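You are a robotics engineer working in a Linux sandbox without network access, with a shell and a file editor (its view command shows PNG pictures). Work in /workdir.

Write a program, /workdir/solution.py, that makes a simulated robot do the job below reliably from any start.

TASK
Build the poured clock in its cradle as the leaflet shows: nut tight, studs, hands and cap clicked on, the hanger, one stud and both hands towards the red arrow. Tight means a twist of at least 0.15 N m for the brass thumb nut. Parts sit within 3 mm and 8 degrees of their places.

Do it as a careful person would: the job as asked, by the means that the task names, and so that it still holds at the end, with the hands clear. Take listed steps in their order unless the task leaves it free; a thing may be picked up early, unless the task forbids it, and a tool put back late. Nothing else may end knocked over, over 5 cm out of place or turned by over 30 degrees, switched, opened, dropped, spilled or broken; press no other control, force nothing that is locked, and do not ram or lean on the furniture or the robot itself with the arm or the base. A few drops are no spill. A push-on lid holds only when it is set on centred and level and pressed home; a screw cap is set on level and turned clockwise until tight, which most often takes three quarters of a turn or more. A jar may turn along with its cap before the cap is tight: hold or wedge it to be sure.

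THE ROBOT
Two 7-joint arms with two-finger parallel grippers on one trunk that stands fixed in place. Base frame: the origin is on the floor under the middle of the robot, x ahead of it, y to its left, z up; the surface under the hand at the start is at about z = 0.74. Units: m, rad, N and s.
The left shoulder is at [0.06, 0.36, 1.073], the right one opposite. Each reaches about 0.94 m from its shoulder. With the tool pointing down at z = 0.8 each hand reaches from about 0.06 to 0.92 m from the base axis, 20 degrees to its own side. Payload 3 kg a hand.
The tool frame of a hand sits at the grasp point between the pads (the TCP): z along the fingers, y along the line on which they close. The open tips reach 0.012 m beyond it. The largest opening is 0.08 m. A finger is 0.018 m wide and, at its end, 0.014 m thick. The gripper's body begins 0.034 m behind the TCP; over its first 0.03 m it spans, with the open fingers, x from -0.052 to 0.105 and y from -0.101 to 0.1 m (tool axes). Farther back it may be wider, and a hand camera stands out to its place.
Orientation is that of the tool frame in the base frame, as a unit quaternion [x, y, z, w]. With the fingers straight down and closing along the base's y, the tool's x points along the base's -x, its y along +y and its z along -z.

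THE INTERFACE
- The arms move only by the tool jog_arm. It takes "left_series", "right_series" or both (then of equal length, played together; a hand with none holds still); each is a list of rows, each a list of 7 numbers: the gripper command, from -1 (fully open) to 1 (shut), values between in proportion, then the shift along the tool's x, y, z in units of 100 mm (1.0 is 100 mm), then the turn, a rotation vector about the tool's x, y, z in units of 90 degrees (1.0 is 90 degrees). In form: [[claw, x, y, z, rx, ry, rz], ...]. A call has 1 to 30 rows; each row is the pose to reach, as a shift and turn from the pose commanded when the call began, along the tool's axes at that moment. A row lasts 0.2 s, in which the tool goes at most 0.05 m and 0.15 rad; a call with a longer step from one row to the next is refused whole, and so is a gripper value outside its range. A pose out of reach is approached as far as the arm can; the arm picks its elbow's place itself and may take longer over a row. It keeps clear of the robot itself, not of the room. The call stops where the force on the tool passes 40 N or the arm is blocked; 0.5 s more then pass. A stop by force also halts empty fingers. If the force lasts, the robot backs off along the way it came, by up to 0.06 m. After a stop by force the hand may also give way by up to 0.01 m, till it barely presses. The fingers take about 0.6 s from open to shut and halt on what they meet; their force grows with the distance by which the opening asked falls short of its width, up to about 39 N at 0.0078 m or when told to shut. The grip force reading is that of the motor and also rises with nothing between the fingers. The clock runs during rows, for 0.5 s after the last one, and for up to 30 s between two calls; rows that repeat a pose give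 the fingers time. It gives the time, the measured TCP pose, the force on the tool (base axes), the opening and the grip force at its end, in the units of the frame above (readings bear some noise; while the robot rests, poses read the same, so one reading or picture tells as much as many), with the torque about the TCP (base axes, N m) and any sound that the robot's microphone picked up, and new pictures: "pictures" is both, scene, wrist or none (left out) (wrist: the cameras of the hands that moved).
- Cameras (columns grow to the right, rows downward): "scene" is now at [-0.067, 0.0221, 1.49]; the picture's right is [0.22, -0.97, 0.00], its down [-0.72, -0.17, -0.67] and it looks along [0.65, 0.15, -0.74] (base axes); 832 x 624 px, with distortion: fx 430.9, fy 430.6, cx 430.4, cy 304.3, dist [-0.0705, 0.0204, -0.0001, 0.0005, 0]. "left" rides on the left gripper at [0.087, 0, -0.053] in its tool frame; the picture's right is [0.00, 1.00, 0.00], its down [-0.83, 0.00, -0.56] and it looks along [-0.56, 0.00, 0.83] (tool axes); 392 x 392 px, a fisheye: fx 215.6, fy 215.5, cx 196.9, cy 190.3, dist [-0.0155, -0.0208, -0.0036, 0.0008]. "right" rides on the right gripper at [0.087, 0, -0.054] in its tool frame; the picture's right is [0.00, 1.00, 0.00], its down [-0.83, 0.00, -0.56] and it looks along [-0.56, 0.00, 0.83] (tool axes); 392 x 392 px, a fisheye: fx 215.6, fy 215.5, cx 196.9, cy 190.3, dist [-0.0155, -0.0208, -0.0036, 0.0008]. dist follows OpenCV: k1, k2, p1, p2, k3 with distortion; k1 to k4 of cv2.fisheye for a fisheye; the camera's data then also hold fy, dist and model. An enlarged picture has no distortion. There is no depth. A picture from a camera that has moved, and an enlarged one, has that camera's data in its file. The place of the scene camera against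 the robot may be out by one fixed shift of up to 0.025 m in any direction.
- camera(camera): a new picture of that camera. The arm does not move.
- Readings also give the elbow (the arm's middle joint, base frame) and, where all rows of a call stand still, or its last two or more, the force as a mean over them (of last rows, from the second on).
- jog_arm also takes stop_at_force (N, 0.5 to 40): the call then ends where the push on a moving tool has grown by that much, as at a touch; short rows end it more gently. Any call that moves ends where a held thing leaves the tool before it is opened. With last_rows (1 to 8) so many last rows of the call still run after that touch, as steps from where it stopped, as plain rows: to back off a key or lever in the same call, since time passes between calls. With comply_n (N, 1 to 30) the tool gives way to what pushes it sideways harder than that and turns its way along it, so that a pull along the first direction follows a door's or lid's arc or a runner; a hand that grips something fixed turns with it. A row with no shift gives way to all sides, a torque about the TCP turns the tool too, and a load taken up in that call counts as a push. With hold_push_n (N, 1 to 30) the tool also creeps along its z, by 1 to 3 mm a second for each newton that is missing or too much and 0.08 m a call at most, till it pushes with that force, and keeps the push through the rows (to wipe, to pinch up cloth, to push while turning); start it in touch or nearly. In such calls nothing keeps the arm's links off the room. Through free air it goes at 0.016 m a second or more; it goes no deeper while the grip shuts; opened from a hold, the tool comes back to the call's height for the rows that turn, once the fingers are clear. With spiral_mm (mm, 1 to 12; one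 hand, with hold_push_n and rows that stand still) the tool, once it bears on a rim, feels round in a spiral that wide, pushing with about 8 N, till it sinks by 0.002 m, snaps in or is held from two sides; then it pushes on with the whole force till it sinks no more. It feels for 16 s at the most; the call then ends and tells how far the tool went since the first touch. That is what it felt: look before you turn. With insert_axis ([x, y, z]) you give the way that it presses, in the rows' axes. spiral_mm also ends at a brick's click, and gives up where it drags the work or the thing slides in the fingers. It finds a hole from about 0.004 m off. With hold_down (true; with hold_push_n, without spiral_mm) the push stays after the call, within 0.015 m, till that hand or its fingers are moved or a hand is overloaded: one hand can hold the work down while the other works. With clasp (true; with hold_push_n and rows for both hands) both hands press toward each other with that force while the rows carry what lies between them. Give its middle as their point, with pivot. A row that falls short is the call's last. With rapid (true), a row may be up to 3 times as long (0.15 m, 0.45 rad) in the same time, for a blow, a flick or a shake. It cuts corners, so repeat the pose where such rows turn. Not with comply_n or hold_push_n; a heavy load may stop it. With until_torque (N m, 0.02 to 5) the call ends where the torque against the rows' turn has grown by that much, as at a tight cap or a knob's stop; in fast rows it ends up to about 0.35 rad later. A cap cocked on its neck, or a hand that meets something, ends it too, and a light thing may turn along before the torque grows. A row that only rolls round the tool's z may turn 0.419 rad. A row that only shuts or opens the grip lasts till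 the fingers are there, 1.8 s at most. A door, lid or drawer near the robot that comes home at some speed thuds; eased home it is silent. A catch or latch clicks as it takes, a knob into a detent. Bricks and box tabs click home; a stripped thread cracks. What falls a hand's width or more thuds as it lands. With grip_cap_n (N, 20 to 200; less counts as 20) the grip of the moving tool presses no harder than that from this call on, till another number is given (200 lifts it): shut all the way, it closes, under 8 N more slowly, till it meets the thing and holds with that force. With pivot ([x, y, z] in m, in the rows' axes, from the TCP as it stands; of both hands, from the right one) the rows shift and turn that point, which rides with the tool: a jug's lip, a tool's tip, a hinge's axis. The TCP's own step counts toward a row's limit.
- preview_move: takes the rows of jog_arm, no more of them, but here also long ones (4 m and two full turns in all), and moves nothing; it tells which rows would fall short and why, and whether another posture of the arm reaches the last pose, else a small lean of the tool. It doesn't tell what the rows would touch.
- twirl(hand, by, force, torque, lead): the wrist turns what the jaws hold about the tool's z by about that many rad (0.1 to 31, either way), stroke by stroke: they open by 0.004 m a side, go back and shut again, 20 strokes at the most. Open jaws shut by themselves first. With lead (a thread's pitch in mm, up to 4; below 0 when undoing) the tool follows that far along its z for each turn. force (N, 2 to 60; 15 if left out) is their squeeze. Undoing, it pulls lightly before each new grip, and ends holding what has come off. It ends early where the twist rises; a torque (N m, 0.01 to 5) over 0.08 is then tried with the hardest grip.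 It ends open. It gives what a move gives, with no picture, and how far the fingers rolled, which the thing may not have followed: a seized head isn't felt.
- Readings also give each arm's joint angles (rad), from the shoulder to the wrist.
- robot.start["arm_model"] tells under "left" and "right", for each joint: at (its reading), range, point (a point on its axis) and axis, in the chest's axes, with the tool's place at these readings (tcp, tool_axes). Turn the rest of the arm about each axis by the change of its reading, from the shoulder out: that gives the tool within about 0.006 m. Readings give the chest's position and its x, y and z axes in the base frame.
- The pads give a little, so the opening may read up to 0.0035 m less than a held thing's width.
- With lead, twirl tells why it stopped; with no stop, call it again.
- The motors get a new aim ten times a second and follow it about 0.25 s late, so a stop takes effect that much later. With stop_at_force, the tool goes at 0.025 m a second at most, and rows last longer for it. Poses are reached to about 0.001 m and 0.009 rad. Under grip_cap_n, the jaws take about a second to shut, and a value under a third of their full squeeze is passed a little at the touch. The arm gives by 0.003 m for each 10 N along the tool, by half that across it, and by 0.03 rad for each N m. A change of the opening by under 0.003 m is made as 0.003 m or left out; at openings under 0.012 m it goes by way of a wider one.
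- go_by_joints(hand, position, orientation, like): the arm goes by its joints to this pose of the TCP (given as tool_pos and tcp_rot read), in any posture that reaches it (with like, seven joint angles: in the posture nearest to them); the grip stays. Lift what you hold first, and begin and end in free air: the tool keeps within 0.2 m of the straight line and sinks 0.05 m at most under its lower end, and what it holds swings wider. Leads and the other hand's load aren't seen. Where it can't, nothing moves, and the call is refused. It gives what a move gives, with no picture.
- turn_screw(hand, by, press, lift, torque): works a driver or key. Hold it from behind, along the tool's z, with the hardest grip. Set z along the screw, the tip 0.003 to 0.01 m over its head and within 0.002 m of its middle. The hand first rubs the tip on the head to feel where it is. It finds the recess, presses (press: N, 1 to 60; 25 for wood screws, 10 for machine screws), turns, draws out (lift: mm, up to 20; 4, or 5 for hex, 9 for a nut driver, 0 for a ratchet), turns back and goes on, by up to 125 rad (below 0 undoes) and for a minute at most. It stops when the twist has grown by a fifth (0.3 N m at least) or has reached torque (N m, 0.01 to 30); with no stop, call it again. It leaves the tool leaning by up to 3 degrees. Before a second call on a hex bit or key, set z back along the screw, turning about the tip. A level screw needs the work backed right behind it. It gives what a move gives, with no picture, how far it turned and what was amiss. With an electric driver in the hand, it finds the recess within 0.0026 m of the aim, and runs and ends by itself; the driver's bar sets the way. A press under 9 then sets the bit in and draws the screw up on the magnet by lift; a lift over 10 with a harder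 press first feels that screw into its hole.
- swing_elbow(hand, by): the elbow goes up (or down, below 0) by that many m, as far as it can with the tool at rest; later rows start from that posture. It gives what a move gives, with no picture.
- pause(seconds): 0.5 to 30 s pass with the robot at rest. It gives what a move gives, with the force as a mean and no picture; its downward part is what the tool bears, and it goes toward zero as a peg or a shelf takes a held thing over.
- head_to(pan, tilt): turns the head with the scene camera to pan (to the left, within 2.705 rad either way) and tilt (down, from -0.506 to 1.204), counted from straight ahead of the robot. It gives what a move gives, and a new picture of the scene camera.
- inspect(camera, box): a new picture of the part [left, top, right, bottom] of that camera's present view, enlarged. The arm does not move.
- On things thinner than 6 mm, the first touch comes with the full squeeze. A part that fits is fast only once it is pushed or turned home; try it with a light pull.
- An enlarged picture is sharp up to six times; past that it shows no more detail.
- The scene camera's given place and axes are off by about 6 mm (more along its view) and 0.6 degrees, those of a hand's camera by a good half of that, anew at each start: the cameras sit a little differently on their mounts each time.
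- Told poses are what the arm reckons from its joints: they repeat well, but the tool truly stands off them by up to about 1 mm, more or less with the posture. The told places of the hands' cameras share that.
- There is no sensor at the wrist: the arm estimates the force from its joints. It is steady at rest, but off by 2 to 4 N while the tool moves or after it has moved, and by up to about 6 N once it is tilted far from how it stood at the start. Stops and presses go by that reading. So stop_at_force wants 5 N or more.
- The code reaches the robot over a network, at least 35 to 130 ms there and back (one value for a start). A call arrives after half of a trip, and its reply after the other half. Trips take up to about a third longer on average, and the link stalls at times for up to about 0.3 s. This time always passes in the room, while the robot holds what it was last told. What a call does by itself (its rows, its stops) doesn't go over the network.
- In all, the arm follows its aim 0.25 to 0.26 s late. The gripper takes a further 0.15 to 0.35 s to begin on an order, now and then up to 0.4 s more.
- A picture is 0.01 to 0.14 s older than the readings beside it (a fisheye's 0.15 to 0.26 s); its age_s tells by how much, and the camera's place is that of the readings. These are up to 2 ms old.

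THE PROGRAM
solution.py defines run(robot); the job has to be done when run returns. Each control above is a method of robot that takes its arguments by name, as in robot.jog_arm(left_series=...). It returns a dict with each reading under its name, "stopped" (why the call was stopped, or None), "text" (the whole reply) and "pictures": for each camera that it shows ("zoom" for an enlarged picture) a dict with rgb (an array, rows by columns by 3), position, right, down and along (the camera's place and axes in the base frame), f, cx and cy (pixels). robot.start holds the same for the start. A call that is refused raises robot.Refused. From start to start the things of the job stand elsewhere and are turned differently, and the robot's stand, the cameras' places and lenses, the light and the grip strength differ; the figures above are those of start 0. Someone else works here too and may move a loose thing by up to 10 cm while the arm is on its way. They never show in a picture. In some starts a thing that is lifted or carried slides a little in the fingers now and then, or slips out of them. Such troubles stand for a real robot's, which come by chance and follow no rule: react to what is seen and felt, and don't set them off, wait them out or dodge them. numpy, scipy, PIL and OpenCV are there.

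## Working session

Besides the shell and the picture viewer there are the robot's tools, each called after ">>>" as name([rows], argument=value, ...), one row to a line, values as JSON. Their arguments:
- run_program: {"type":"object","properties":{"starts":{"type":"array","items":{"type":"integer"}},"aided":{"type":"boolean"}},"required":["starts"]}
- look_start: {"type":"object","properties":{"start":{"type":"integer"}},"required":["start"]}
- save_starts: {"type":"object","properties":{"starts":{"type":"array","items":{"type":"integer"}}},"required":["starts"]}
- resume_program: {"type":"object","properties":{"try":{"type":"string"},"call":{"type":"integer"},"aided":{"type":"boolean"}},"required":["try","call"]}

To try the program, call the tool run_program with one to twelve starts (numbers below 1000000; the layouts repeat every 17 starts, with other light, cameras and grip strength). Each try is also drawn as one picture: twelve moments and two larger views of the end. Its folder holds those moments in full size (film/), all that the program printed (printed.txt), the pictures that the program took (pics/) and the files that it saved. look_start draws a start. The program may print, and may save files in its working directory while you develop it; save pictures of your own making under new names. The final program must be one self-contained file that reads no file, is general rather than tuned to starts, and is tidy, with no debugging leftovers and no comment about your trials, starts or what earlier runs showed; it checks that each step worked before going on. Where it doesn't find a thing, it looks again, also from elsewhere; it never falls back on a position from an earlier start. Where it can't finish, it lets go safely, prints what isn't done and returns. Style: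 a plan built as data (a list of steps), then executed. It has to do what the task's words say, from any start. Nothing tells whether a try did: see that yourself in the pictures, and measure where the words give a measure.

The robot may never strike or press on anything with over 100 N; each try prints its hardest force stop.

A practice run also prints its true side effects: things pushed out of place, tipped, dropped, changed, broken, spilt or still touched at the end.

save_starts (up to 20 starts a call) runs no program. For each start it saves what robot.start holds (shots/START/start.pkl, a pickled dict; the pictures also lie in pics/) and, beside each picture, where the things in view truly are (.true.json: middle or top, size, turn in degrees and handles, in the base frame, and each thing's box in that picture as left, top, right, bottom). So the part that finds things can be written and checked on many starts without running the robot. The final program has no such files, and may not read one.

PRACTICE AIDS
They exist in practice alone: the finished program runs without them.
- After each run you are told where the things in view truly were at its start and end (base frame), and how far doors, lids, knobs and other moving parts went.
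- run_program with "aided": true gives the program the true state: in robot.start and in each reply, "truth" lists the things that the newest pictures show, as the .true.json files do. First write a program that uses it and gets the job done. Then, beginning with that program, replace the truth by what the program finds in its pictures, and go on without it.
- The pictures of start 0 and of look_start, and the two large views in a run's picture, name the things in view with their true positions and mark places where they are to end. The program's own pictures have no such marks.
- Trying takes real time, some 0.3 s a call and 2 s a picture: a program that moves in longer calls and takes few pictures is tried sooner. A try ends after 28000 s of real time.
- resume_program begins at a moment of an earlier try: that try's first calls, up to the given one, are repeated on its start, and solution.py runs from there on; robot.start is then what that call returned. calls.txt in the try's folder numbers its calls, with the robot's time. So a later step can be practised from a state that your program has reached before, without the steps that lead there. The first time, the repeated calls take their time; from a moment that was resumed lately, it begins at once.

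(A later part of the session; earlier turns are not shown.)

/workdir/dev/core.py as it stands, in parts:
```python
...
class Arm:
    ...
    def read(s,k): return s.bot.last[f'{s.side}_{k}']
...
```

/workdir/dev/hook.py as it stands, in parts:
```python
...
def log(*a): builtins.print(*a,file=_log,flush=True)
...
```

>>> run_program(starts=[440,441,442,443,444,445,446,447], aided=true)

```text
start 440: the program ran to its end; ended at 3062 s after 1319 calls; force stops 0; side effects: none; picture: runs/090_start440/film.png
truly, at the start (base frame, m): clock cradle middle [0.741, -0.081, 0.763], turned 160.0 degrees; black clock movement middle [0.621, 0.129, 0.773], turned -173.0 degrees; poured clock face middle [0.766, 0.261, 0.782], turned -82.0 degrees; brass thumb nut middle [0.684, -0.314, 0.753], turned -167.0 degrees; brass hour stud middle [0.759, -0.397, 0.756], turned -141.0 degrees; short yellow hand middle [0.74, -0.285, 0.759], turned -90.0 degrees; long white hand middle [0.749, -0.345, 0.759], turned -90.0 degrees; red centre cap middle [0.805, -0.302, 0.753], turned -47.0 degrees
truly, at the end (base frame, m): clock cradle middle [0.741, -0.081, 0.763], turned 160.0 degrees; black clock movement middle [0.742, -0.075, 0.794], turned 159.0 degrees; poured clock face middle [0.746, -0.066, 0.789], turned -110.0 degrees; brass thumb nut middle [0.746, -0.066, 0.796], turned -156.0 degrees; brass hour stud middle [0.68, -0.041, 0.794], turned -63.0 degrees; brass hour stud middle [0.721, -0.133, 0.794], turned 57.0 degrees; brass hour stud middle [0.813, -0.091, 0.794], turned -168.0 degrees; brass hour stud middle [0.771, 0.0, 0.794], turned -92.0 degrees; short yellow hand middle [0.739, -0.083, 0.805], turned 160.0 degrees; long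 white hand middle [0.75, -0.357, 0.755], turned -93.0 degrees; red centre cap middle [0.461, 0.0, 0.744], turned -25.0 degrees
movement into the nest, hanger to the arrow: the movement was dropped
nut tight, a stud hole to the arrow: the nut was dropped
nut tight, a stud hole to the arrow: the nut is not where it was seen
nut tight, a stud hole to the arrow: the nut is not where it was seen
first stud clicked in: the stud was dropped
third stud clicked in: the stud was dropped
third stud clicked in: the stud is not where it was seen
third stud clicked in: the stud is not where it was seen
third stud clicked in: the stud is not where it was seen
third stud clicked in: the stud is not where it was seen
third stud clicked in: the stud is not where it was seen
third stud clicked in: the stud is not where it was seen
fourth stud clicked in: the stud is not where it was seen
yellow hand clicked on, to the arrow: the yellow hand was dropped
yellow hand clicked on, to the arrow: the fingers have missed the yellow hand
yellow hand clicked on, to the arrow: the yellow hand does not come within reach of its place
white hand clicked on, to the arrow: something is in the way at the white hand
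white hand clicked on, to the arrow: something is in the way at the white hand
white hand clicked on, to the arrow: something is in the way at the white hand
white hand clicked on, to the arrow: something is in the way at the white hand
white hand clicked on, to the arrow: something is in the way at the white hand
white hand clicked on, to the arrow: something is in the way at the white hand
white hand clicked on, to the arrow: something is in the way at the white hand
white hand clicked on, to the arrow: something is in the way at the white hand
white hand clicked on, to the arrow: something is in the way at the white hand
white hand clicked on, to the arrow: something is in the way at the white hand
cap clicked on: the cap was dropped
cap clicked on: the cap and its place are not seen where they were
cap clicked on: the cap and its place are not seen where they were
cap clicked on: the cap and its place are not seen where they were
cap clicked on: the cap and its place are not seen where they were
cap clicked on: the cap has slipped out of the fingers
cap clicked on: the cap and its place are not seen where they were
cap clicked on: the cap and its place are not seen where they were
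cap clicked on: the cap has slipped out of the fingers
cap clicked on: the cap and its place are not seen where they were
The clock is built.

start 441: the program ran to its end; ended at 2056 s after 884 calls; force stops 0; side effects: none; picture: runs/090_start441/film.png
truly, at the start (base frame, m): clock cradle middle [0.639, 0.116, 0.763], turned 103.0 degrees; black clock movement middle [0.529, 0.363, 0.773], turned 109.0 degrees; poured clock face middle [0.698, 0.428, 0.782], turned -94.0 degrees; brass thumb nut middle [0.546, -0.061, 0.753], turned -43.0 degrees; brass hour stud middle [0.647, -0.171, 0.756], turned -105.0 degrees; brass hour stud middle [0.682, -0.248, 0.756], turned -118.0 degrees; brass hour stud middle [0.694, -0.038, 0.756], turned 65.0 degrees; brass hour stud middle [0.723, -0.246, 0.756], turned 151.0 degrees; short yellow hand middle [0.623, -0.08, 0.759], turned -87.0 degrees; long white hand middle [0.635, -0.139, 0.759], turned -87.0 degrees; red centre cap middle [0.75, -0.148, 0.753], turned -75.0 degrees; clock hand board middle [0.664, -0.143, 0.749], turned -87.0 degrees; clock face board middle [0.648, 0.431, 0.759], turned -94.0 degrees
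truly, at the end (base frame, m): clock cradle middle [0.639, 0.116, 0.763], turned 103.0 degrees; black clock movement middle [0.646, 0.118, 0.794], turned 103.0 degrees; poured clock face middle [0.654, 0.121, 0.789], turned -77.0 degrees; brass thumb nut middle [0.654, 0.12, 0.796], turned -2.0 degrees; brass hour stud middle [0.585, 0.105, 0.794], turned 73.0 degrees; brass hour stud middle [0.67, 0.052, 0.794], turned -105.0 degrees; brass hour stud middle [0.723, 0.136, 0.794], turned 67.0 degrees; brass hour stud middle [0.639, 0.19, 0.794], turned -66.0 degrees; short yellow hand middle [0.637, 0.116, 0.805], turned 104.0 degrees; long white hand middle [0.628, 0.113, 0.811], turned 105.0 degrees; red centre cap middle [0.654, 0.12, 0.818], turned -40.0 degrees; clock face board middle [0.648, 0.431, 0.759], turned -94.0 degrees
movement into the nest, hanger to the arrow: the movement was dropped
movement into the nest, hanger to the arrow: the movement has slipped out of the fingers
movement into the nest, hanger to the arrow: the movement is not where it was seen
nut tight, a stud hole to the arrow: the nut was dropped
first stud clicked in: the stud was dropped
first stud clicked in: something is in the way at the stud
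third stud clicked in: the stud was dropped
yellow hand clicked on, to the arrow: the yellow hand was dropped
white hand clicked on, to the arrow: the white hand was dropped
white hand clicked on, to the arrow: the fingers have missed the white hand
cap clicked on: the cap was dropped
The clock is built.

start 442: the program ran to its end; ended at 1942 s after 855 calls; force stops 1, the hardest at 40 N; side effects: none; picture: runs/090_start442/film.png
truly, at the start (base frame, m): clock cradle middle [0.697, 0.156, 0.763], turned 82.0 degrees; black clock movement middle [0.519, 0.473, 0.773], turned 141.0 degrees; poured clock face middle [0.715, 0.483, 0.782], turned -91.0 degrees; brass thumb nut middle [0.518, -0.181, 0.749], turned -162.0 degrees; brass hour stud middle [0.682, -0.274, 0.747], turned 53.0 degrees; brass hour stud middle [0.643, -0.219, 0.756], turned 173.0 degrees; brass hour stud middle [0.749, -0.214, 0.756], turned 124.0 degrees; brass hour stud middle [0.65, -0.114, 0.756], turned -118.0 degrees; short yellow hand middle [0.64, -0.085, 0.759], turned -90.0 degrees; long white hand middle [0.649, -0.145, 0.759], turned -90.0 degrees; red centre cap middle [0.696, -0.203, 0.753], turned -131.0 degrees; clock hand board middle [0.678, -0.15, 0.749], turned -90.0 degrees
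truly, at the end (base frame, m): clock cradle middle [0.697, 0.157, 0.763], turned 82.0 degrees; black clock movement middle [0.704, 0.156, 0.794], turned 82.0 degrees; poured clock face middle [0.713, 0.155, 0.789], turned -99.0 degrees; brass thumb nut middle [0.713, 0.154, 0.796], turned 158.0 degrees; brass hour stud middle [0.703, 0.085, 0.794], turned 161.0 degrees; brass hour stud middle [0.784, 0.144, 0.794], turned -163.0 degrees; brass hour stud middle [0.643, 0.165, 0.794], turned 146.0 degrees; brass hour stud middle [0.724, 0.225, 0.794], turned 84.0 degrees; short yellow hand middle [0.695, 0.157, 0.805], turned 81.0 degrees; long white hand middle [0.686, 0.158, 0.811], turned 82.0 degrees; red centre cap middle [0.713, 0.154, 0.818], turned -100.0 degrees; clock face board middle [0.665, 0.485, 0.759], turned -91.0 degrees
movement into the nest, hanger to the arrow: the movement was dropped
nut tight, a stud hole to the arrow: the nut has slipped out of the fingers
nut tight, a stud hole to the arrow: the nut was dropped
nut tight, a stud hole to the arrow: the nut has slipped out of the fingers
first stud clicked in: the stud was dropped
second stud clicked in: the stud has slipped out of the fingers
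third stud clicked in: the stud was dropped
third stud clicked in: the stud is not properly between the fingers
third stud clicked in: the stud has slipped out of the fingers
yellow hand clicked on, to the arrow: the yellow hand was dropped
white hand clicked on, to the arrow: the white hand was dropped
cap clicked on: the cap was dropped
The clock is built.

start 443: the program ran to its end; ended at 2676 s after 1160 calls; force stops 0; side effects: none; picture: runs/090_start443/film.png
truly, at the start (base frame, m): clock cradle middle [0.645, 0.154, 0.763], turned -64.0 degrees; black clock movement middle [0.381, 0.333, 0.764], turned 19.0 degrees; poured clock face middle [0.728, 0.45, 0.782], turned -90.0 degrees; brass thumb nut middle [0.571, -0.244, 0.753], turned 12.0 degrees; brass hour stud middle [0.72, -0.219, 0.756], turned -16.0 degrees; brass hour stud middle [0.697, -0.051, 0.756], turned 0.0 degrees; brass hour stud middle [0.616, -0.249, 0.756], turned 145.0 degrees; brass hour stud middle [0.74, -0.299, 0.746], turned 28.0 degrees; short yellow hand middle [0.634, -0.082, 0.759], turned -92.0 degrees; long white hand middle [0.641, -0.142, 0.759], turned -92.0 degrees; red centre cap middle [0.842, -0.233, 0.744], turned 88.0 degrees; clock hand board middle [0.669, -0.148, 0.749], turned -92.0 degrees; clock leaflet middle [0.941, 0.169, 0.873], turned -90.0 degrees; clock face board middle [0.678, 0.45, 0.759], turned -90.0 degrees
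truly, at the end (base frame, m): clock cradle middle [0.646, 0.154, 0.763], turned -64.0 degrees; black clock movement middle [0.641, 0.152, 0.794], turned -64.0 degrees; poured clock face middle [0.632, 0.148, 0.789], turned -64.0 degrees; brass thumb nut middle [0.633, 0.148, 0.796], turned 98.0 degrees; brass hour stud middle [0.602, 0.212, 0.794], turned 14.0 degrees; brass hour stud middle [0.663, 0.084, 0.794], turned 9.0 degrees; brass hour stud middle [0.696, 0.179, 0.794], turned 43.0 degrees; brass hour stud middle [0.568, 0.117, 0.794], turned -154.0 degrees; short yellow hand middle [0.649, 0.156, 0.805], turned -64.0 degrees; long white hand middle [0.636, -0.089, 0.751], turned -91.0 degrees; red centre cap middle [0.633, 0.148, 0.818], turned -5.0 degrees; clock face board middle [0.678, 0.45, 0.759], turned -90.0 degrees
movement into the nest, hanger to the arrow: the movement was dropped
nut tight, a stud hole to the arrow: the nut was dropped
nut tight, a stud hole to the arrow: the face has turned away from the arrow
first stud clicked in: the stud was dropped
third stud clicked in: the stud was dropped
yellow hand clicked on, to the arrow: the yellow hand was dropped
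white hand clicked on, to the arrow: the white hand was dropped
white hand clicked on, to the arrow: the fingers have missed the white hand
white hand clicked on, to the arrow: something is in the way at the white hand
white hand clicked on, to the arrow: the white hand is not where it was seen
white hand clicked on, to the arrow: something is in the way at the white hand
white hand clicked on, to the arrow: the white hand is not where it was seen
white hand clicked on, to the arrow: something is in the way at the white hand
white hand clicked on, to the arrow: something is in the way at the white hand
white hand clicked on, to the arrow: the white hand is not where it was seen
white hand clicked on, to the arrow: the white hand is not where it was seen
cap clicked on: the cap was dropped
cap clicked on: the cap and its place are not seen where they were
cap clicked on: the cap and its place are not seen where they were
The clock is built.

start 444: the program ran to its end; ended at 3472 s after 1330 calls; force stops 2, the hardest at 40 N; side effects: none; picture: runs/090_start444/film.png
truly, at the start (base frame, m): clock cradle middle [0.724, 0.07, 0.763], turned -105.0 degrees; black clock movement middle [0.605, 0.279, 0.773], turned 64.0 degrees; poured clock face middle [0.76, 0.345, 0.782], turned -85.0 degrees; brass thumb nut middle [0.632, -0.375, 0.75], turned -14.0 degrees; brass hour stud middle [0.74, -0.202, 0.756], turned 3.0 degrees; short yellow hand middle [0.675, -0.189, 0.759], turned -86.0 degrees; long white hand middle [0.689, -0.248, 0.759], turned -86.0 degrees; clock face board middle [0.71, 0.341, 0.759], turned -85.0 degrees; clock hand board middle [0.718, -0.251, 0.749], turned -86.0 degrees
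truly, at the end (base frame, m): clock cradle middle [0.725, 0.07, 0.763], turned -105.0 degrees; black clock movement middle [0.719, 0.072, 0.794], turned -105.0 degrees; poured clock face middle [0.711, 0.074, 0.789], turned -107.0 degrees; brass thumb nut middle [0.711, 0.074, 0.796], turned 149.0 degrees; brass hour stud middle [0.779, 0.053, 0.794], turned 16.0 degrees; brass hour stud middle [0.691, 0.006, 0.794], turned 130.0 degrees; brass hour stud middle [0.732, 0.142, 0.794], turned -73.0 degrees; brass hour stud middle [0.643, 0.094, 0.794], turned -41.0 degrees; short yellow hand middle [0.728, 0.069, 0.805], turned -106.0 degrees; long white hand middle [0.713, -0.046, 0.742], turned -110.0 degrees; red centre cap middle [0.711, 0.074, 0.818], turned -111.0 degrees
movement into the nest, hanger to the arrow: the movement was dropped
nut tight, a stud hole to the arrow: the nut is not where it was seen
nut tight, a stud hole to the arrow: the nut was dropped
nut tight, a stud hole to the arrow: the nut does not take the thread this way up
first stud clicked in: the stud was dropped
third stud clicked in: the stud was dropped
yellow hand clicked on, to the arrow: the yellow hand was dropped
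white hand clicked on, to the arrow: the white hand was dropped
white hand clicked on, to the arrow: something is in the way at the white hand
white hand clicked on, to the arrow: something is in the way at the white hand
white hand clicked on, to the arrow: the fingers have missed the white hand
white hand clicked on, to the arrow: the white hand does not come within reach of its place
white hand clicked on, to the arrow: there is no room for the fingers
white hand clicked on, to the arrow: the white hand does not come within reach of its place
white hand clicked on, to the arrow: the white hand does not come within reach of its place
white hand clicked on, to the arrow: there is no room for the fingers
white hand clicked on, to the arrow: the fingers have missed the white hand
cap clicked on: the cap was dropped
The clock is built.

start 445: the program ran to its end; ended at 1723 s after 787 calls; force stops 0; side effects: none; picture: runs/090_start445/film.png
truly, at the start (base frame, m): clock cradle middle [0.678, 0.0, 0.763], turned -90.0 degrees; black clock movement middle [0.503, 0.188, 0.769], turned 115.0 degrees; poured clock face middle [0.728, 0.3, 0.782], turned -90.0 degrees; brass thumb nut middle [0.567, -0.256, 0.753], turned 158.0 degrees; brass hour stud middle [0.761, -0.281, 0.756], turned -11.0 degrees; brass hour stud middle [0.815, -0.264, 0.756], turned -17.0 degrees; brass hour stud middle [0.695, -0.299, 0.756], turned 93.0 degrees; brass hour stud middle [0.683, -0.198, 0.756], turned -173.0 degrees; short yellow hand middle [0.633, -0.233, 0.759], turned -98.0 degrees; long white hand middle [0.634, -0.294, 0.759], turned -98.0 degrees; red centre cap middle [0.735, -0.32, 0.753], turned -162.0 degrees; clock hand board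 middle [0.662, -0.303, 0.749], turned -98.0 degrees; clock face board middle [0.678, 0.3, 0.759], turned -90.0 degrees
truly, at the end (base frame, m): clock cradle middle [0.677, 0.003, 0.763], turned -91.0 degrees; black clock movement middle [0.672, 0.002, 0.794], turned -91.0 degrees; poured clock face middle [0.663, 0.002, 0.789], turned -91.0 degrees; brass thumb nut middle [0.663, 0.003, 0.796], turned 163.0 degrees; brass hour stud middle [0.664, 0.073, 0.794], turned 99.0 degrees; brass hour stud middle [0.592, 0.003, 0.794], turned 15.0 degrees; brass hour stud middle [0.662, -0.069, 0.794], turned 123.0 degrees; brass hour stud middle [0.734, 0.001, 0.794], turned 171.0 degrees; short yellow hand middle [0.681, 0.002, 0.805], turned -91.0 degrees; long white hand middle [0.69, 0.002, 0.811], turned -91.0 degrees; red centre cap middle [0.663, 0.003, 0.818], turned -123.0 degrees
movement into the nest, hanger to the arrow: the movement was dropped
nut tight, a stud hole to the arrow: the nut was dropped
first stud clicked in: the stud was dropped
third stud clicked in: the stud was dropped
yellow hand clicked on, to the arrow: the yellow hand was dropped
white hand clicked on, to the arrow: the white hand was dropped
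cap clicked on: the cap was dropped
The clock is built.

start 446: the program ran to its end; ended at 1845 s after 810 calls; force stops 0; side effects: none; picture: runs/090_start446/film.png
truly, at the start (base frame, m): clock cradle middle [0.694, 0.037, 0.763], turned 104.0 degrees; black clock movement middle [0.513, 0.298, 0.773], turned 48.0 degrees; poured clock face middle [0.676, 0.332, 0.782], turned -97.0 degrees; brass thumb nut middle [0.397, -0.166, 0.744], turned -25.0 degrees; brass hour stud middle [0.739, -0.278, 0.756], turned 111.0 degrees; brass hour stud middle [0.671, -0.357, 0.756], turned -138.0 degrees; brass hour stud middle [0.824, -0.305, 0.756], turned 127.0 degrees; brass hour stud middle [0.711, -0.239, 0.756], turned 102.0 degrees; short yellow hand middle [0.64, -0.185, 0.759], turned -90.0 degrees; long white hand middle [0.649, -0.245, 0.759], turned -90.0 degrees; red centre cap middle [0.686, -0.169, 0.753], turned -86.0 degrees; clock face board middle [0.626, 0.337, 0.759], turned -97.0 degrees; clock hand board middle [0.678, -0.25, 0.749], turned -90.0 degrees
truly, at the end (base frame, m): clock cradle middle [0.694, 0.037, 0.763], turned 104.0 degrees; black clock movement middle [0.701, 0.038, 0.794], turned 104.0 degrees; poured clock face middle [0.71, 0.04, 0.789], turned -76.0 degrees; brass thumb nut middle [0.71, 0.04, 0.796], turned 1.0 degrees; brass hour stud middle [0.693, 0.109, 0.794], turned 142.0 degrees; brass hour stud middle [0.727, -0.029, 0.794], turned -109.0 degrees; brass hour stud middle [0.641, 0.023, 0.794], turned 165.0 degrees; brass hour stud middle [0.779, 0.057, 0.794], turned 134.0 degrees; short yellow hand middle [0.692, 0.036, 0.805], turned 105.0 degrees; long white hand middle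 [0.684, 0.033, 0.811], turned 105.0 degrees; red centre cap middle [0.71, 0.04, 0.818], turned -143.0 degrees; clock face board middle [0.626, 0.337, 0.759], turned -97.0 degrees
movement into the nest, hanger to the arrow: the movement was dropped
movement into the nest, hanger to the arrow: the movement has slipped out of the fingers
movement into the nest, hanger to the arrow: the movement is not where it was seen
nut tight, a stud hole to the arrow: the nut was dropped
first stud clicked in: the stud was dropped
third stud clicked in: the stud was dropped
yellow hand clicked on, to the arrow: the yellow hand was dropped
white hand clicked on, to the arrow: the white hand was dropped
cap clicked on: the cap was dropped
The clock is built.

start 447: the program ran to its end; ended at 375 s after 196 calls; force stops 0; side effects: none; picture: runs/090_start447/film.png
truly, at the start (base frame, m): clock cradle middle [0.747, 0.002, 0.763], turned 0.0 degrees; black clock movement middle [0.568, 0.279, 0.772], turned -101.0 degrees; poured clock face middle [0.774, 0.276, 0.782], turned -89.0 degrees; brass thumb nut middle [0.564, -0.25, 0.749], turned 13.0 degrees; brass hour stud middle [0.8, -0.332, 0.756], turned -164.0 degrees; brass hour stud middle [0.782, -0.253, 0.756], turned 176.0 degrees; brass hour stud middle [0.666, -0.212, 0.756], turned -35.0 degrees; brass hour stud middle [0.791, -0.406, 0.756], turned -45.0 degrees; short yellow hand middle [0.686, -0.243, 0.759], turned -92.0 degrees; long white hand middle [0.693, -0.303, 0.759], turned -92.0 degrees; red centre cap middle [0.826, -0.176, 0.744], turned -116.0 degrees; clock face board middle [0.724, 0.274, 0.759], turned -89.0 degrees; clock hand board middle [0.721, -0.309, 0.749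], turned -92.0 degrees
truly, at the end (base frame, m): clock cradle middle [0.747, 0.002, 0.763], turned 0.0 degrees; black clock movement middle [0.747, -0.004, 0.794], turned 1.0 degrees; poured clock face middle [0.774, 0.276, 0.782], turned -89.0 degrees; brass thumb nut middle [0.564, -0.25, 0.749], turned 13.0 degrees; brass hour stud middle [0.8, -0.332, 0.756], turned -164.0 degrees; brass hour stud middle [0.782, -0.253, 0.756], turned 176.0 degrees; brass hour stud middle [0.666, -0.212, 0.756], turned -35.0 degrees; brass hour stud middle [0.791, -0.406, 0.756], turned -45.0 degrees; short yellow hand middle [0.686, -0.243, 0.759], turned -92.0 degrees; long white hand middle [0.693, -0.303, 0.759], turned -92.0 degrees; red centre cap middle [0.826, -0.176, 0.744], turned -116.0 degrees
movement into the nest, hanger to the arrow: the movement was dropped
face over the shaft: there is no way to lay the face down
face over the shaft: there is no way to lay the face down
face over the shaft: there is no way to lay the face down
face over the shaft: there is no way to lay the face down
face over the shaft: there is no way to lay the face down
face over the shaft: there is no way to lay the face down
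face over the shaft: there is no way to lay the face down
face over the shaft: there is no way to lay the face down
face over the shaft: there is no way to lay the face down
face over the shaft: there is no way to lay the face down
Not done: face over the shaft; nut tight, a stud hole to the arrow; first stud clicked in; second stud clicked in; third stud clicked in; fourth stud clicked in; yellow hand clicked on, to the arrow; white hand clicked on, to the arrow; cap clicked on
```

```bash
cd /workdir; diff -r src dev/backup/src_089 && echo same; dev/lg 090_start447 2 2 | head -8 | cut -c1-150; echo; dev/lg 090_start440 9 9 | cut -c1-150 | head -42
```

```text
same
=== step 2 at call 77 real 147s: face over the shaft
 survey cra:[750 -13] mov:[763 -11] fac:[769 278] nut:[571 -253] stu:[667 -211],[795 -403],[803 -329],[783 -250] yel:[668 -241] whi:[671 -302] cap:[82
 survey cra:[750 -13] mov:[763 -11] fac:[769 278] nut:[571 -253] stu:[667 -211],[795 -403],[803 -329],[783 -250] yel:[668 -241] whi:[671 -302] cap:[82
 obs22 fitted<identify s0.96 [773.4 275.5 780.1] y0.0 t0.3 d[4.4 -2.6 1.1] || face[774, 276, 782]y1t0 cradle[747, 2, 763]y90t0
>>> face over the shaft: there is no way to lay the face down
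 survey cra:[749 -14] mov:[763 -12] fac:[773 276] nut:[568 -250] stu:[665 -209],[780 -250],[798 -328],[789 -400] yel:[665 -239] whi:[667 -300] cap:[82
 survey cra:[749 -14] mov:[763 -12] fac:[773 276] nut:[568 -250] stu:[665 -209],[780 -249],[798 -328],[789 -400] yel:[665 -239] whi:[668 -300] cap:[82
 obs24 fitted<identify s0.95 [773.8 274.1 779.9] y0.0 t0.5 d[1,-2.1 0.9] || face[774, 276, 782]y1t0 cradle[747, 2, 763]y90t0

=== step 9 at call 832 real 1731s: white hand clicked on, to the arrow
 survey fac:[754 -68] stu:[764 0],[806 -91],[716 -133],[675 -42] yel:[748 -65] whi:[722 -357] cap:[702 -166],[804 -304]
 obs214 fitted<identify s0.77 [721.9 -356.4 751.2] y0.5 t1.3 d[0,0.9 -5.8] || white[750, -357, 755]y-3t46 cap[805, -303, 753]y43t0
 route 0.1s none
 route 0.8s none
 route 3.7s none
 obs216 spot<sight s0.69 [723.1 -357.6 751.3] y0.5 t1.3 d[1.2 -1.3 0.1] || white[750, -357, 755]y-3t46 stud[721, -133, 794]y147t0
 obs217 spot<sight s0.53 [722.5 -357.3 750.5] y0.5 t1.5 d[0.6 0.3 0.8] || white[750, -357, 755]y-3t46 stud[721, -133, 794]y147t0
848 1994s lower<close_on r [776.2 -361.3 770.6] hd -50 ln 0 rl 0 F[0,0,0] w27.3 
849 1996s lower<close_on r [776.4 -361.4 769.1] hd -50 ln 0 rl 0 F[0,0,0] w27.3 TOUCH
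>>> white hand clicked on, to the arrow: something is in the way at the white hand
 survey fac:[752 -68] stu:[804 -91],[762 0],[714 -132],[674 -42] yel:[747 -65] whi:[718 -356] cap:[702 -166],[801 -302]
 obs218 fitted<identify s0.88 [722.3 -358.5 754.3] y0.2 t2.0 d[4.1 -3,-2.7] || white[750, -357, 755]y-3t46 cap[805, -303, 753]y43t0
 route 0.2s none
 route 1.4s none
 route 4.9s none
 obs220 spot<sight s0.70 [721.9 -357.7 752.9] y0.4 t2.4 d[0.4 0.9 -1.4] || white[750, -357, 755]y-3t46 stud[721, -133, 794]y147t0
 obs221 spot<sight s0.67 [722.3 -357.3 750.2] y0.3 t2.1 d[0.4 0.3 -2.7] || white[750, -357, 755]y-3t46 stud[721, -133, 794]y147t0
866 2036s lower<close_on r [776.4 -361.8 769,] hd -50 ln 0 rl 0 F[-1,1,5] w27.4 
867 2037s lower<close_on r [776.3 -361.5 769,] hd -50 ln 0 rl 0 F[1,0,0] w27.4 TOUCH
>>> white hand clicked on, to the arrow: something is in the way at the white hand
 survey fac:[754 -68] stu:[764 0],[716 -133],[805 -91],[675 -43] yel:[747 -65] whi:[721 -357] cap:[702 -166],[803 -304]
 obs222 fitted<identify s0.77 [722.5 -356.3 751.1] y1.1 t0.4 d[1.5 1.1 -5.9] || white[750, -357, 755]y-3t46 stud[721, -133, 794]y147t0
 route 0.1s none
 route 0.8s none
 route 3.7s none
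 obs224 spot<sight s0.70 [723.4 -358,750.7] y0.4 t1.2 d[0.9 -1.8 0.4] || white[750, -357, 755]y-3t46 stud[721, -133, 794]y147t0
 obs225 spot<sight s0.63 [724.3 -357.7 747.8] y0.4 t1.2 d[0.9 0.4 -2.9] || white[750, -357, 755]y-3t46 stud[721, -133, 794]y147t0
884 2076s lower<close_on r [783.4 -360.1 769.1] hd -30 ln 0 rl 0 F[1,0,2] w17.9 
885 2077s lower<close_on r [783.3 -360.1 769.1] hd -30 ln 0 rl 0 F[1,1,0] w17.9 TOUCH
>>> white hand clicked on, to the arrow: something is in the way at the white hand
 survey fac:[753 -67] stu:[763 1],[714 -132],[803 -91],[673 -41] yel:[746 -65] whi:[719 -355] cap:[702 -165],[801 -302]
 obs226 fitted<identify s0.77 [721.9 -356.7 749.5] y0.6 t0.4 d[2.9 -1.2 -7.5] || white[750, -357, 755]y-3t46 cap[805, -303, 753]y43t0
 route 0.1s none
 route 0.8s none
 route 3.9s none
 obs228 spot<sight s0.70 [723.7 -358.3 749.9] y0.6 t0.4 d[1.8 -1.6 0.4] || white[750, -357, 755]y-3t46 stud[721, -133, 794]y147t0
 obs229 spot<sight s0.57 [723,-358,749.6] y0.6 t1.2 d[0.7 0.3 0.3] || white[750, -357, 755]y-3t46 stud[721, -133, 794]y147t0
902 2115s lower<close_on r [778.8 -360.3 770.3] hd -50 ln 0 rl 0 F[1,1,0] w23.1 
903 2116s lower<close_on r [778.9 -360.5 768.9] hd -50 ln 0 rl 0 F[1,0,0] w23.1 TOUCH
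>>> white hand clicked on, to the arrow: something is in the way at the white hand
 survey fac:[752 -68] stu:[714 -133],[762 0],[673 -42],[803 -91] yel:[746 -65] whi:[717 -356] cap:[701 -166],[800 -303]
```

```bash
cd /workdir; dev/lg 090_start440 8 8 | cut -c1-140 | grep -v "route.*none" | head -50
```

```text
=== step 8 at call 598 real 1313s: yellow hand clicked on, to the arrow
 survey fac:[754 -68] nut:[747 -67] stu:[764 1],[806 -90],[717 -133],[676 -43] yel:[718 -286] whi:[721 -353] cap:[703 -166],[803 -302]
 obs166 fitted<identify s0.93 [721.3 -285.4 757.7] y0.4 t0.6 d[3.1 0.4 0.7] || yellow[740, -285, 759]y0t0 white[749, -355, 755]y-8t55
 route 0.1s right cost 2.50 mid [0,0,9.6] pick [721.4 -285.4 769.3] hd 180 ln -1 rl 0 place [745.9 -67.6 815.6] hd 69 ln 0 rl 0
 obs168 spot<sight s0.92 [722.9 -285.1 756.9] y0.4 t1.0 d[1.6 0.3 0.8] || yellow[740, -285, 759]y0t0 white[749, -355, 755]y-8t55
 obs169 spot<sight s0.91 [722.9 -285.7 757.2] y0.3 t1.0 d[0,0.6 0.3] || yellow[740, -285, 759]y0t0 white[749, -355, 755]y-8t55
615 1462s lower<close_on r [723.7 -285.4 776.4] hd 180 ln 0 rl 0 F[1,0,0] w25.9 
616 1464s lower<close_on r [723.3 -285.4 769.1] hd 180 ln 0 rl 0 F[0,0,1] w25.9 
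 DROP yellow hand at [738,-217.1 842.3] hd 170 ln 0 rl 0
>>> yellow hand clicked on, to the arrow: the yellow hand was dropped
 survey fac:[755 -68] nut:[748 -67] stu:[765 0],[807 -90],[718 -134],[675 -43] yel:[714 -267] whi:[723 -354] cap:[703 -166],[805 -302]
 TRUE yellow[742, -270, 751]y-3t0
 obs170 fitted<identify s0.20 [747.1 -68.3 800.8] y-111.6 t19.7 d[1.2 0.7 -3.2] || nut[747, -66, 796]y-65t0 movement[743, -75, 794]y-110t0
 obs172 fitted<identify s0.31 [744,-78,804.6] y54.7 t66.2 d[-1.8 -10.5 0.6] || movement[743, -75, 794]y-110t0 nut[747, -66, 796]y-65t0
 survey fac:[755 -68] nut:[748 -66] stu:[765 1],[718 -133],[807 -90],[675 -43] yel:[714 -267] whi:[723 -354] cap:[703 -166],[805 -302]
 obs174 fitted<identify s0.86 [723.8 -270.4 750.2] y-3.4 t0.4 d[9.7 -2.9 -6.8] || yellow[742, -270, 751]y-3t0 white[749, -355, 755]y-8t55
 obs176 spot<sight s0.79 [725.6 -269.4 749.6] y-3.0 t0.8 d[1.8 1,0.7] || yellow[742, -270, 751]y-3t0 white[749, -355, 755]y-8t55
 obs177 spot<sight s0.86 [724.9 -269.8 748.5] y-3.0 t1.0 d[0.7 0.3 -1.1] || yellow[742, -270, 751]y-3t0 white[749, -355, 755]y-8t55
650 1542s lower<close_on r [727,-262.8 768.6] hd -70 ln 0 rl 0 F[0,-1,0] w32.6 
651 1544s lower<close_on r [726.7 -262.4 761.2] hd -70 ln 0 rl 0 F[2,0,0] w32.6 
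>>> yellow hand clicked on, to the arrow: the fingers have missed the yellow hand
 survey cra:[725 -61] fac:[755 -68] nut:[748 -67] stu:[807 -90],[765 0],[675 -43],[718 -134] yel:[723 -276] whi:[724 -357] cap:[805 -304]
 obs178 fitted<identify s0.27 [746.9 -64.2 798.3] y-109.8 t18.8 d[1,3.4 -5.8] || nut[747, -66, 796]y-65t0 face[747, -66, 789]y-20t0
 obs180 fitted<identify s0.30 [746.3 -64.9 799.5] y-108.8 t14.1 d[0.5 2.6 -4.5] || nut[747, -66, 796]y-65t0 face[747, -66, 789]y-20t0
 survey cra:[724 -61] fac:[755 -68] nut:[748 -67] stu:[765 0],[718 -134],[807 -90],[675 -43] yel:[723 -276] whi:[723 -357] cap:[805 -304]
 obs182 fitted<identify s0.84 [732.1 -276.5 750.3] y-7.1 t0.5 d[9.6 0.5 -6.7] || yellow[750, -279, 751]y-7t0 cap[805, -303, 753]y43t0
 obs184 spot<sight s0.72 [733.3 -278.4 749.7] y-6.8 t0.4 d[1.3 -1.9 0.7] || yellow[750, -279, 751]y-7t0 white[750, -357, 755]y-3t47
 obs185 spot<sight s0.39 [732.8 -278.2 748.9] y-6.8 t0.8 d[0.5 0.2 0.8] || yellow[750, -279, 751]y-7t0 white[750, -357, 755]y-3t47
 obs186 spot<sight s0.79 [732.5 -277.4 748.6] y-6.9 t0.9 d[0.8 1,-1,] || yellow[750, -279, 751]y-7t0 cap[805, -303, 753]y43t0
686 1626s lower<close_on r [733.9 -271.1 775.8] hd 75 ln -10 rl 0 F[1,-1,0] w0.0 
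687 1628s lower<close_on r [734,-271,768.1] hd 75 ln -10 rl 0 F[0,0,-1] w0.0 
689 1630s lower<drag r [734.3 -270.9 767.3] hd 75 ln -10 rl 0 F[-1,-1,3] w0.0 TOUCH
690 1635s drag<shift_clear r [690.1 -238.5 766.4] hd 75 ln -10 rl 0 F[1,-1,0] w0.0 
 survey fac:[755 -68] nut:[748 -67],[312 -461] stu:[316 -341],[718 -133],[765 1],[807 -90],[676 -43],[315 -298],[334 167],[334 186],[335 213
 obs187 fitted<identify s0.87 [730.7 -275.7 750.3] y-7.1 t0.3 d[10.1 -1.2 -6.7] || yellow[749, -278, 751]y-7t0 cap[805, -303, 753]y43t0
 obs189 spot<sight s0.85 [731.8 -277.5 749.7] y-6.9 t0.3 d[1.1 -1.8 0.6] || yellow[749, -278, 751]y-7t0 white[750, -357, 755]y-3t46
 obs190 spot<sight s0.38 [731.3 -277.3 749.1] y-6.9 t0.6 d[0.5 0.2 0.6] || yellow[749, -278, 751]y-7t0 white[750, -357, 755]y-3t46
 obs191 spot<sight s0.82 [730.9 -276.5 748.4] y-7.0 t1.1 d[0.9 1,-1.3] || yellow[749, -278, 751]y-7t0 cap[805, -303, 753]y43t0
714 1691s lower<close_on r [732.7 -269.6 775.8] hd 75 ln -10 rl 0 F[0,0,0] w0.0 
715 1693s lower<close_on r [732.6 -269.5 768.4] hd 75 ln -10 rl 0 F[1,-1,0] w0.0 
717 1696s lower<drag r [732.8 -269.6 767.3] hd 75 ln -10 rl 0 F[0,0,-2] w0.0 TOUCH
718 1700s drag<shift_clear r [687.9 -237.7 767,] hd 75 ln -10 rl 0 F[1,0,-1] w0.0 
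 survey fac:[755 -67] nut:[748 -67] stu:[765 1],[807 -89],[718 -133],[676 -43] yel:[720 -273] whi:[723 -356] cap:[703 -166],[806 -303]
 obs192 fitted<identify s0.88 [728.9 -274.9 750.3] y-7.1 t0.4 d[9.3 -1.6 -6.7] || yellow[747, -277, 751]y-7t0 cap[805, -303, 753]y43t0
 obs194 spot<sight s0.86 [730,-276.1 749.5] y-6.9 t0.4 d[1.1 -1.3 0.8] || yellow[747, -277, 751]y-7t0 white[750, -357, 755]y-3t46
 obs195 spot<sight s0.42 [729.6 -276,749,] y-6.9 t0.7 d[0.4 0.1 0.5] || yellow[747, -277, 751]y-7t0 white[750, -357, 755]y-3t46
 obs196 spot<sight s0.83 [729.4 -275.6 748.6] y-7.0 t0.9 d[0.6 0.5 0.9] || yellow[747, -277, 751]y-7t0 white[750, -357, 755]y-3t46
743 1759s lower<close_on r [730.6 -269.2 776.5] hd 75 ln -10 rl 0 F[0,0,0] w0.0 
744 1761s lower<close_on r [730.8 -269,768.5] hd 75 ln -10 rl 0 F[1,0,1] w0.0 
746 1764s lower<drag r [731,-268.9 767.1] hd 75 ln -10 rl 0 F[1,1,0] w0.0 TOUCH
```

```bash
cd /workdir; dev/lg 090_start443 9 9 | cut -c1-135 | grep -v "route.*none\|survey\|s0\.[0-5].*|| \(nut\|move\|face\|yellow\[6[34]\)" | sed -n 5,44p
```

```text
 obs159 spot<sight s0.93 [613.5 -141.1 756.6] y-1.9 t0.4 d[0,0.2 0.2] || white[641, -142, 759]y-2t0 stud[568, 117, 794]y-64t0
698 1720s lower<close_on r [613.6 -140.5 775.7] hd -2 ln 0 rl 0 F[2,0,2] w26.0 
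699 1722s lower<close_on r [613.6 -140.8 767.7] hd -2 ln 0 rl 0 F[2,-1,2] w26.0 
 DROP white hand at [631.3 -70.4 841.1] hd 27 ln 0 rl 0
>>> white hand clicked on, to the arrow: the white hand was dropped
 TRUE white[651, -96, 751]y1t0
 obs160 fitted<identify s0.62 [631.6 147.6 807.4] y25.1 t15.7 d[0.3 0.5 -3,] || nut[633, 148, 796]y-172t0 movement[641, 152, 794]y26t0
 obs162 fitted<identify s0.62 [630.9 147.4 806.9] y24.5 t6.2 d[0.4 0.4 -3.5] || nut[633, 148, 796]y-172t0 movement[641, 152, 794]y26t0
 obs164 fitted<identify s0.88 [624,-96.5 749.7] y0.7 t0.5 d[6.4 0.9 -7.3] || white[651, -96, 751]y1t0 stud[568, 117, 794]y-64t0
 obs166 spot<sight s0.95 [623.9 -96.7 749.2] y1.1 t0.6 d[0.2 0.2 0.5] || white[651, -96, 751]y1t0 stud[568, 117, 794]y-64t0
 obs167 spot<sight s0.78 [623.8 -96.6 749.1] y1.1 t0.5 d[0.1 0.2 0.1] || white[651, -96, 751]y1t0 stud[568, 117, 794]y-64t0
731 1796s lower<close_on r [679.5 -99.3 769.7] hd -50 ln 0 rl 0 F[3,0,2] w23.8 
732 1798s lower<close_on r [679.5 -99.9 761.5] hd -50 ln 0 rl 0 F[1,-1,0] w23.8 
>>> white hand clicked on, to the arrow: the fingers have missed the white hand
 obs170 fitted<identify s0.60 [632.9 148.4 804,] y25.9 t5.5 d[1.5 1.3 -6.4] || nut[633, 148, 796]y-172t0 movement[641, 152, 794]y26t0
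 obs172 fitted<identify s0.88 [608.4 -88.5 750,] y-1.2 t0.6 d[5.6 0.5 -7,] || white[636, -89, 751]y-1t0 stud[568, 117, 794]y-64t0
 route 0.4s right cost 8.11 mid [-6,0,11] pick [598.5 -92.4 762.1] hd -1 ln 1 rl 0 place [625.9 144.4 823.4] hd 26 ln 0 rl 0
 obs174 spot<sight s0.91 [608.6 -88.4 749.1] y-1.2 t0.9 d[0.2 0.1 0.9] || white[636, -89, 751]y-1t0 stud[568, 117, 794]y-64t0
 obs175 spot<sight s0.88 [608.7 -87.9 749,] y-1.2 t0.9 d[0.1 0.4 0.1] || white[636, -89, 751]y-1t0 stud[568, 117, 794]y-64t0
762 1860s lower<close_on r [603.5 -87.7 770.1] hd -1 ln 0 rl 1 F[0,-1,2] w26.4 
763 1861s lower<close_on r [603.6 -87.7 768.7] hd -1 ln 0 rl 1 F[1,-1,2] w26.4 TOUCH
>>> white hand clicked on, to the arrow: something is in the way at the white hand
 obs180 fitted<identify s0.08 [565.3 713.7 745.7] y-159.6 t24.4 d[-4.5 28.8 -2.3] || stud[602, 212, 794]y104t0 stud[697, 178, 794]y133t
 obs182 fitted<identify s0.27 [521.2 690.3 739.1] y11.5 t60.1 d[-48.6 5.4 -8.9] || stud[602, 212, 794]y104t0 stud[697, 178, 794]y133t0
>>> white hand clicked on, to the arrow: the white hand is not where it was seen
 obs184 fitted<identify s0.65 [632.1 147.7 807.9] y24.7 t11.9 d[0.8 0.7 -2.5] || nut[633, 148, 796]y-172t0 movement[641, 152, 794]y26t0
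 obs186 fitted<identify s0.64 [632,147.8 808,] y24.6 t12.9 d[0.6 0.8 -2.5] || nut[633, 148, 796]y-172t0 movement[641, 152, 794]y26t0
 obs188 fitted<identify s0.88 [608.6 -88.6 750.2] y-1.5 t0.1 d[4.8 0.6 -6.8] || white[636, -89, 751]y-1t0 stud[568, 117, 794]y-64t0
 obs190 spot<sight s0.92 [609,-88.5 749.3] y-1.5 t0.3 d[0.4 0,0.9] || white[636, -89, 751]y-1t0 stud[568, 117, 794]y-64t0
 obs191 spot<sight s0.82 [608.6 -88.2 749.1] y-1.3 t0.7 d[0.4 0.4 0.2] || white[636, -89, 751]y-1t0 stud[568, 117, 794]y-64t0
809 1965s lower<close_on r [608.1 -94.6 768.9] hd 60 ln 0 rl 0 F[1,-1,2] w29.8 
810 1966s lower<close_on r [608.4 -94.6 768.7] hd 60 ln 0 rl 0 F[1,-1,3] w29.8 TOUCH
>>> white hand clicked on, to the arrow: something is in the way at the white hand
 obs196 fitted<identify s0.07 [562,713.7 740.8] y-156.3 t1.9 d[-12,25.6 -7.2] || stud[602, 212, 794]y104t0 stud[697, 178, 794]y133t0
 obs198 fitted<identify s0.13 [520.8 690.1 743.3] y-2.5 t65.7 d[-53.2 2,-4.7] || stud[602, 212, 794]y104t0 stud[697, 178, 794]y133t0
>>> white hand clicked on, to the arrow: the white hand is not where it was seen
 obs200 fitted<identify s0.64 [632.8 147.8 804.4] y25.4 t6.0 d[1.4 0.7 -6,] || nut[633, 148, 796]y-172t0 movement[641, 152, 794]y26t0
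 obs202 fitted<identify s0.63 [632.8 147.9 804.5] y25.7 t6.0 d[1.5 0.9 -6,] || nut[633, 148, 796]y-172t0 movement[641, 152, 794]y26t0
 obs204 fitted<identify s0.86 [608.9 -88.7 751.9] y0.8 t4.1 d[6,0.7 -5.1] || white[636, -89, 751]y-1t0 stud[568, 117, 794]y-64t0
 route 1.3s right cost 10.16 mid [-8,0,11.7] pick [607.9 -94.2 768.5] hd -1 ln 34 rl -1 place [399.2 0.8 756.1] hd 45 ln 30 rl 0
```

```bash
cd /workdir; dev/lg 090_start444 9 9 | cut -c1-125 | grep -v "route.*none\|survey\|spot<sight\|s0\.[0-5].*|| \(nut\|move\|face\|yellow\)" | sed -n 5,50p; python3 - <<'EOF'
import cv2,numpy as np,glob,re
def pick(run,word,k):
    L=open(f'runs/{run}/log.txt').read().split('\n'); i=[n for n,l in enumerate(L) if word in l][k]
    c=[int(l.split()[0]) for l in L[:i] if re.match(r'\d+ ',l)][-1]
    return next(f for f in sorted(glob.glob(f'runs/{run}/obs/survey*.jpg')) if int(f[-8:-4])>c)
def crop(f,x,y,h=110):
    im=cv2.imread(f); r,c=1049-x,699-y; return cv2.resize(im[r-h:r+h,c-h:c+h],None,fx=1.8,fy=1.8,interpolation=cv2.INTER_CUBIC)
cv2.imwrite('/tmp/m.png',np.hstack([crop(pick('090_start440','yellow hand was dropped',0),750,-315),crop(pick('090_start443','white hand was dropped',0),640,-100),crop(pick('090_start444','white hand was dropped',0),710,-60),crop(pick('090_start444','missed the white',-1),710,-60)]))
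EOF
```

```text
724 1986s lower<close_on r [658.9 -249.9 768.5] hd 4 ln 0 rl 0 F[2,-1,-1] w25.5 
 DROP white hand at [709.5 -53.1 832.8] hd 43 ln 0 rl 0
>>> white hand clicked on, to the arrow: the white hand was dropped
 TRUE white[742, -58, 742]y-23t0
 obs170 fitted<identify s0.61 [708.4 74.3 805.7] y-9.6 t21.1 d[-2.7 0.2 -5,] || nut[711, 74, 796]y-121t0 movement[720, 72, 79
 obs172 fitted<identify s0.83 [717.5 -48,742.7] y-21.4 t8.6 d[5.2 0.9 -5.3] || white[742, -58, 742]y-23t0 stud[691, 6, 794]y-
756 2058s lower<close_on r [762.8 -71,758.1] hd 100 ln 0 rl 0 F[1,-2,-1] w32.8 
757 2060s lower<close_on r [762.9 -70.6 752.6] hd 100 ln 0 rl 0 F[1,-1,1] w32.8 TOUCH
>>> white hand clicked on, to the arrow: something is in the way at the white hand
 obs178 fitted<identify s0.63 [711.6 75.1 804.2] y-15.0 t29.0 d[0.5 0.9 -6.5] || nut[711, 74, 796]y-121t0 movement[720, 72, 7
 obs180 fitted<identify s0.87 [717.9 -47.5 742.6] y-22.8 t4.5 d[5.3 0.1 -5.4] || white[742, -58, 742]y-23t0 stud[691, 6, 794]
785 2128s lower<close_on r [762,-72.2 758,] hd 100 ln 0 rl 0 F[1,-1,-1] w31.8 
786 2130s lower<close_on r [762.8 -72.6 752.6] hd 100 ln 0 rl 0 F[1,0,-1] w31.8 TOUCH
>>> white hand clicked on, to the arrow: something is in the way at the white hand
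 obs184 fitted<identify s0.62 [711.2 74.3 803.2] y-16.0 t1.2 d[0.1 0.1 -7.5] || nut[711, 74, 796]y-121t0 movement[720, 72, 79
 obs186 fitted<identify s0.68 [711.2 74.2 803.5] y-15.7 t3.4 d[0,0.1 -7.2] || nut[711, 74, 796]y-121t0 movement[720, 72, 794]
 obs188 fitted<identify s0.90 [717.8 -47.4 741,] y-22.8 t0.2 d[5.2 0,-7,] || white[742, -58, 742]y-23t0 cradle[725, 70, 763]y
815 2199s lower<close_on r [762.5 -72,760.5] hd 100 ln 0 rl 0 F[1,0,0] w31.8 
816 2201s lower<close_on r [762.8 -72.1 752.9] hd 100 ln 0 rl 0 F[1,-1,-1] w31.8 
>>> white hand clicked on, to the arrow: the fingers have missed the white hand
 obs196 fitted<identify s0.87 [688.6 -36.2 741.3] y-10.8 t0.3 d[5.6 0.5 -6.7] || white[715, -42, 742]y-11t0 stud[691, 6, 794]
845 2274s lower<close_on r [685.9 -39.2 769,] hd 75 ln -20 rl 0 F[2,-2,0] w0.0 
846 2276s lower<close_on r [686.3 -39.5 761.6] hd 75 ln -20 rl 0 F[1,-4,0] w0.0 
848 2279s lower<drag r [686.5 -39.3 759.2] hd 75 ln -20 rl 0 F[1,-1,0] w0.0 TOUCH
849 2283s drag<shift_clear r [636.9 -63.8 758.6] hd 75 ln -20 rl 0 F[-1,-2,0] w0.0 
 obs200 fitted<identify s0.88 [688.4 -36.3 741.5] y-11.0 t0.2 d[4.9 0.4 -6.5] || white[715, -42, 742]y-11t0 stud[691, 6, 794]
868 2332s lower<close_on r [685.9 -39.1 768.8] hd 75 ln -20 rl 0 F[1,-2,0] w0.0 
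869 2334s lower<close_on r [686.3 -38.9 761.3] hd 75 ln -20 rl 0 F[0,-2,0] w0.0 
871 2336s lower<drag r [686.5 -39,759.3] hd 75 ln -20 rl 0 F[0,-2,0] w0.0 TOUCH
872 2340s drag<shift_clear r [637,-63.6 758.8] hd 75 ln -20 rl 0 F[1,-2,-1] w0.0 
 obs204 fitted<identify s0.88 [688.2 -36,740.6] y-11.1 t0.1 d[5.5 0.1 -7.4] || white[715, -42, 742]y-11t0 stud[691, 6, 794]y-
890 2389s lower<close_on r [686.1 -38.8 769.4] hd 75 ln -20 rl 0 F[1,-2,0] w0.0 
891 2391s lower<close_on r [685.9 -39.5 760.8] hd 75 ln -20 rl 0 F[2,-2,-1] w0.0 
893 2394s lower<drag r [686.3 -39.5 759.4] hd 75 ln -20 rl 0 F[1,-2,0] w0.0 TOUCH
894 2398s drag<shift_clear r [637.6 -64.1 758.2] hd 75 ln -20 rl 0 F[0,-3,-1] w0.0 
 obs208 fitted<identify s0.88 [688.1 -36.2 741.2] y-11.1 t0.1 d[5.3 0.5 -6.8] || white[715, -42, 742]y-11t0 stud[691, 6, 794]
913 2448s lower<close_on r [689.3 -36.8 768.1] hd 75 ln -10 rl 0 F[1,-1,-2] w0.0 
914 2450s lower<close_on r [689.4 -37.7 760,] hd 75 ln -10 rl 0 F[1,-1,-1] w0.0 
916 2453s lower<drag r [689.6 -37.7 758.2] hd 75 ln -10 rl 0 F[2,-1,-1] w0.0 TOUCH
917 2457s drag<shift_clear r [641,-61.9 757.5] hd 75 ln -10 rl 0 F[1,-1,0] w0.0 
>>> white hand clicked on, to the arrow: the white hand does not come within reach of its place
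 obs214 fitted<identify s0.64 [711.5 75.5 805.6] y-16.1 t27.4 d[0.4 1.4 -5.1] || nut[711, 75, 796]y-121t0 movement[720, 72, 7
 obs216 fitted<identify s0.86 [688.2 -36.5 742.4] y-11.0 t5.6 d[5.5 0.5 -5.6] || white[715, -42, 742]y-11t0 stud[691, 6, 794]
>>> white hand clicked on, to the arrow: there is no room for the fingers
 obs220 fitted<identify s0.60 [711,75.5 804.6] y-15.7 t30.7 d[0.1 1.4 -6.1] || nut[711, 75, 796]y-121t0 movement[720, 72, 794
 obs222 fitted<identify s0.91 [688.2 -36.4 740.7] y-11.0 t0.2 d[4.7 0.2 -7.3] || white[715, -42, 742]y-11t0 stud[691, 6, 794]
```

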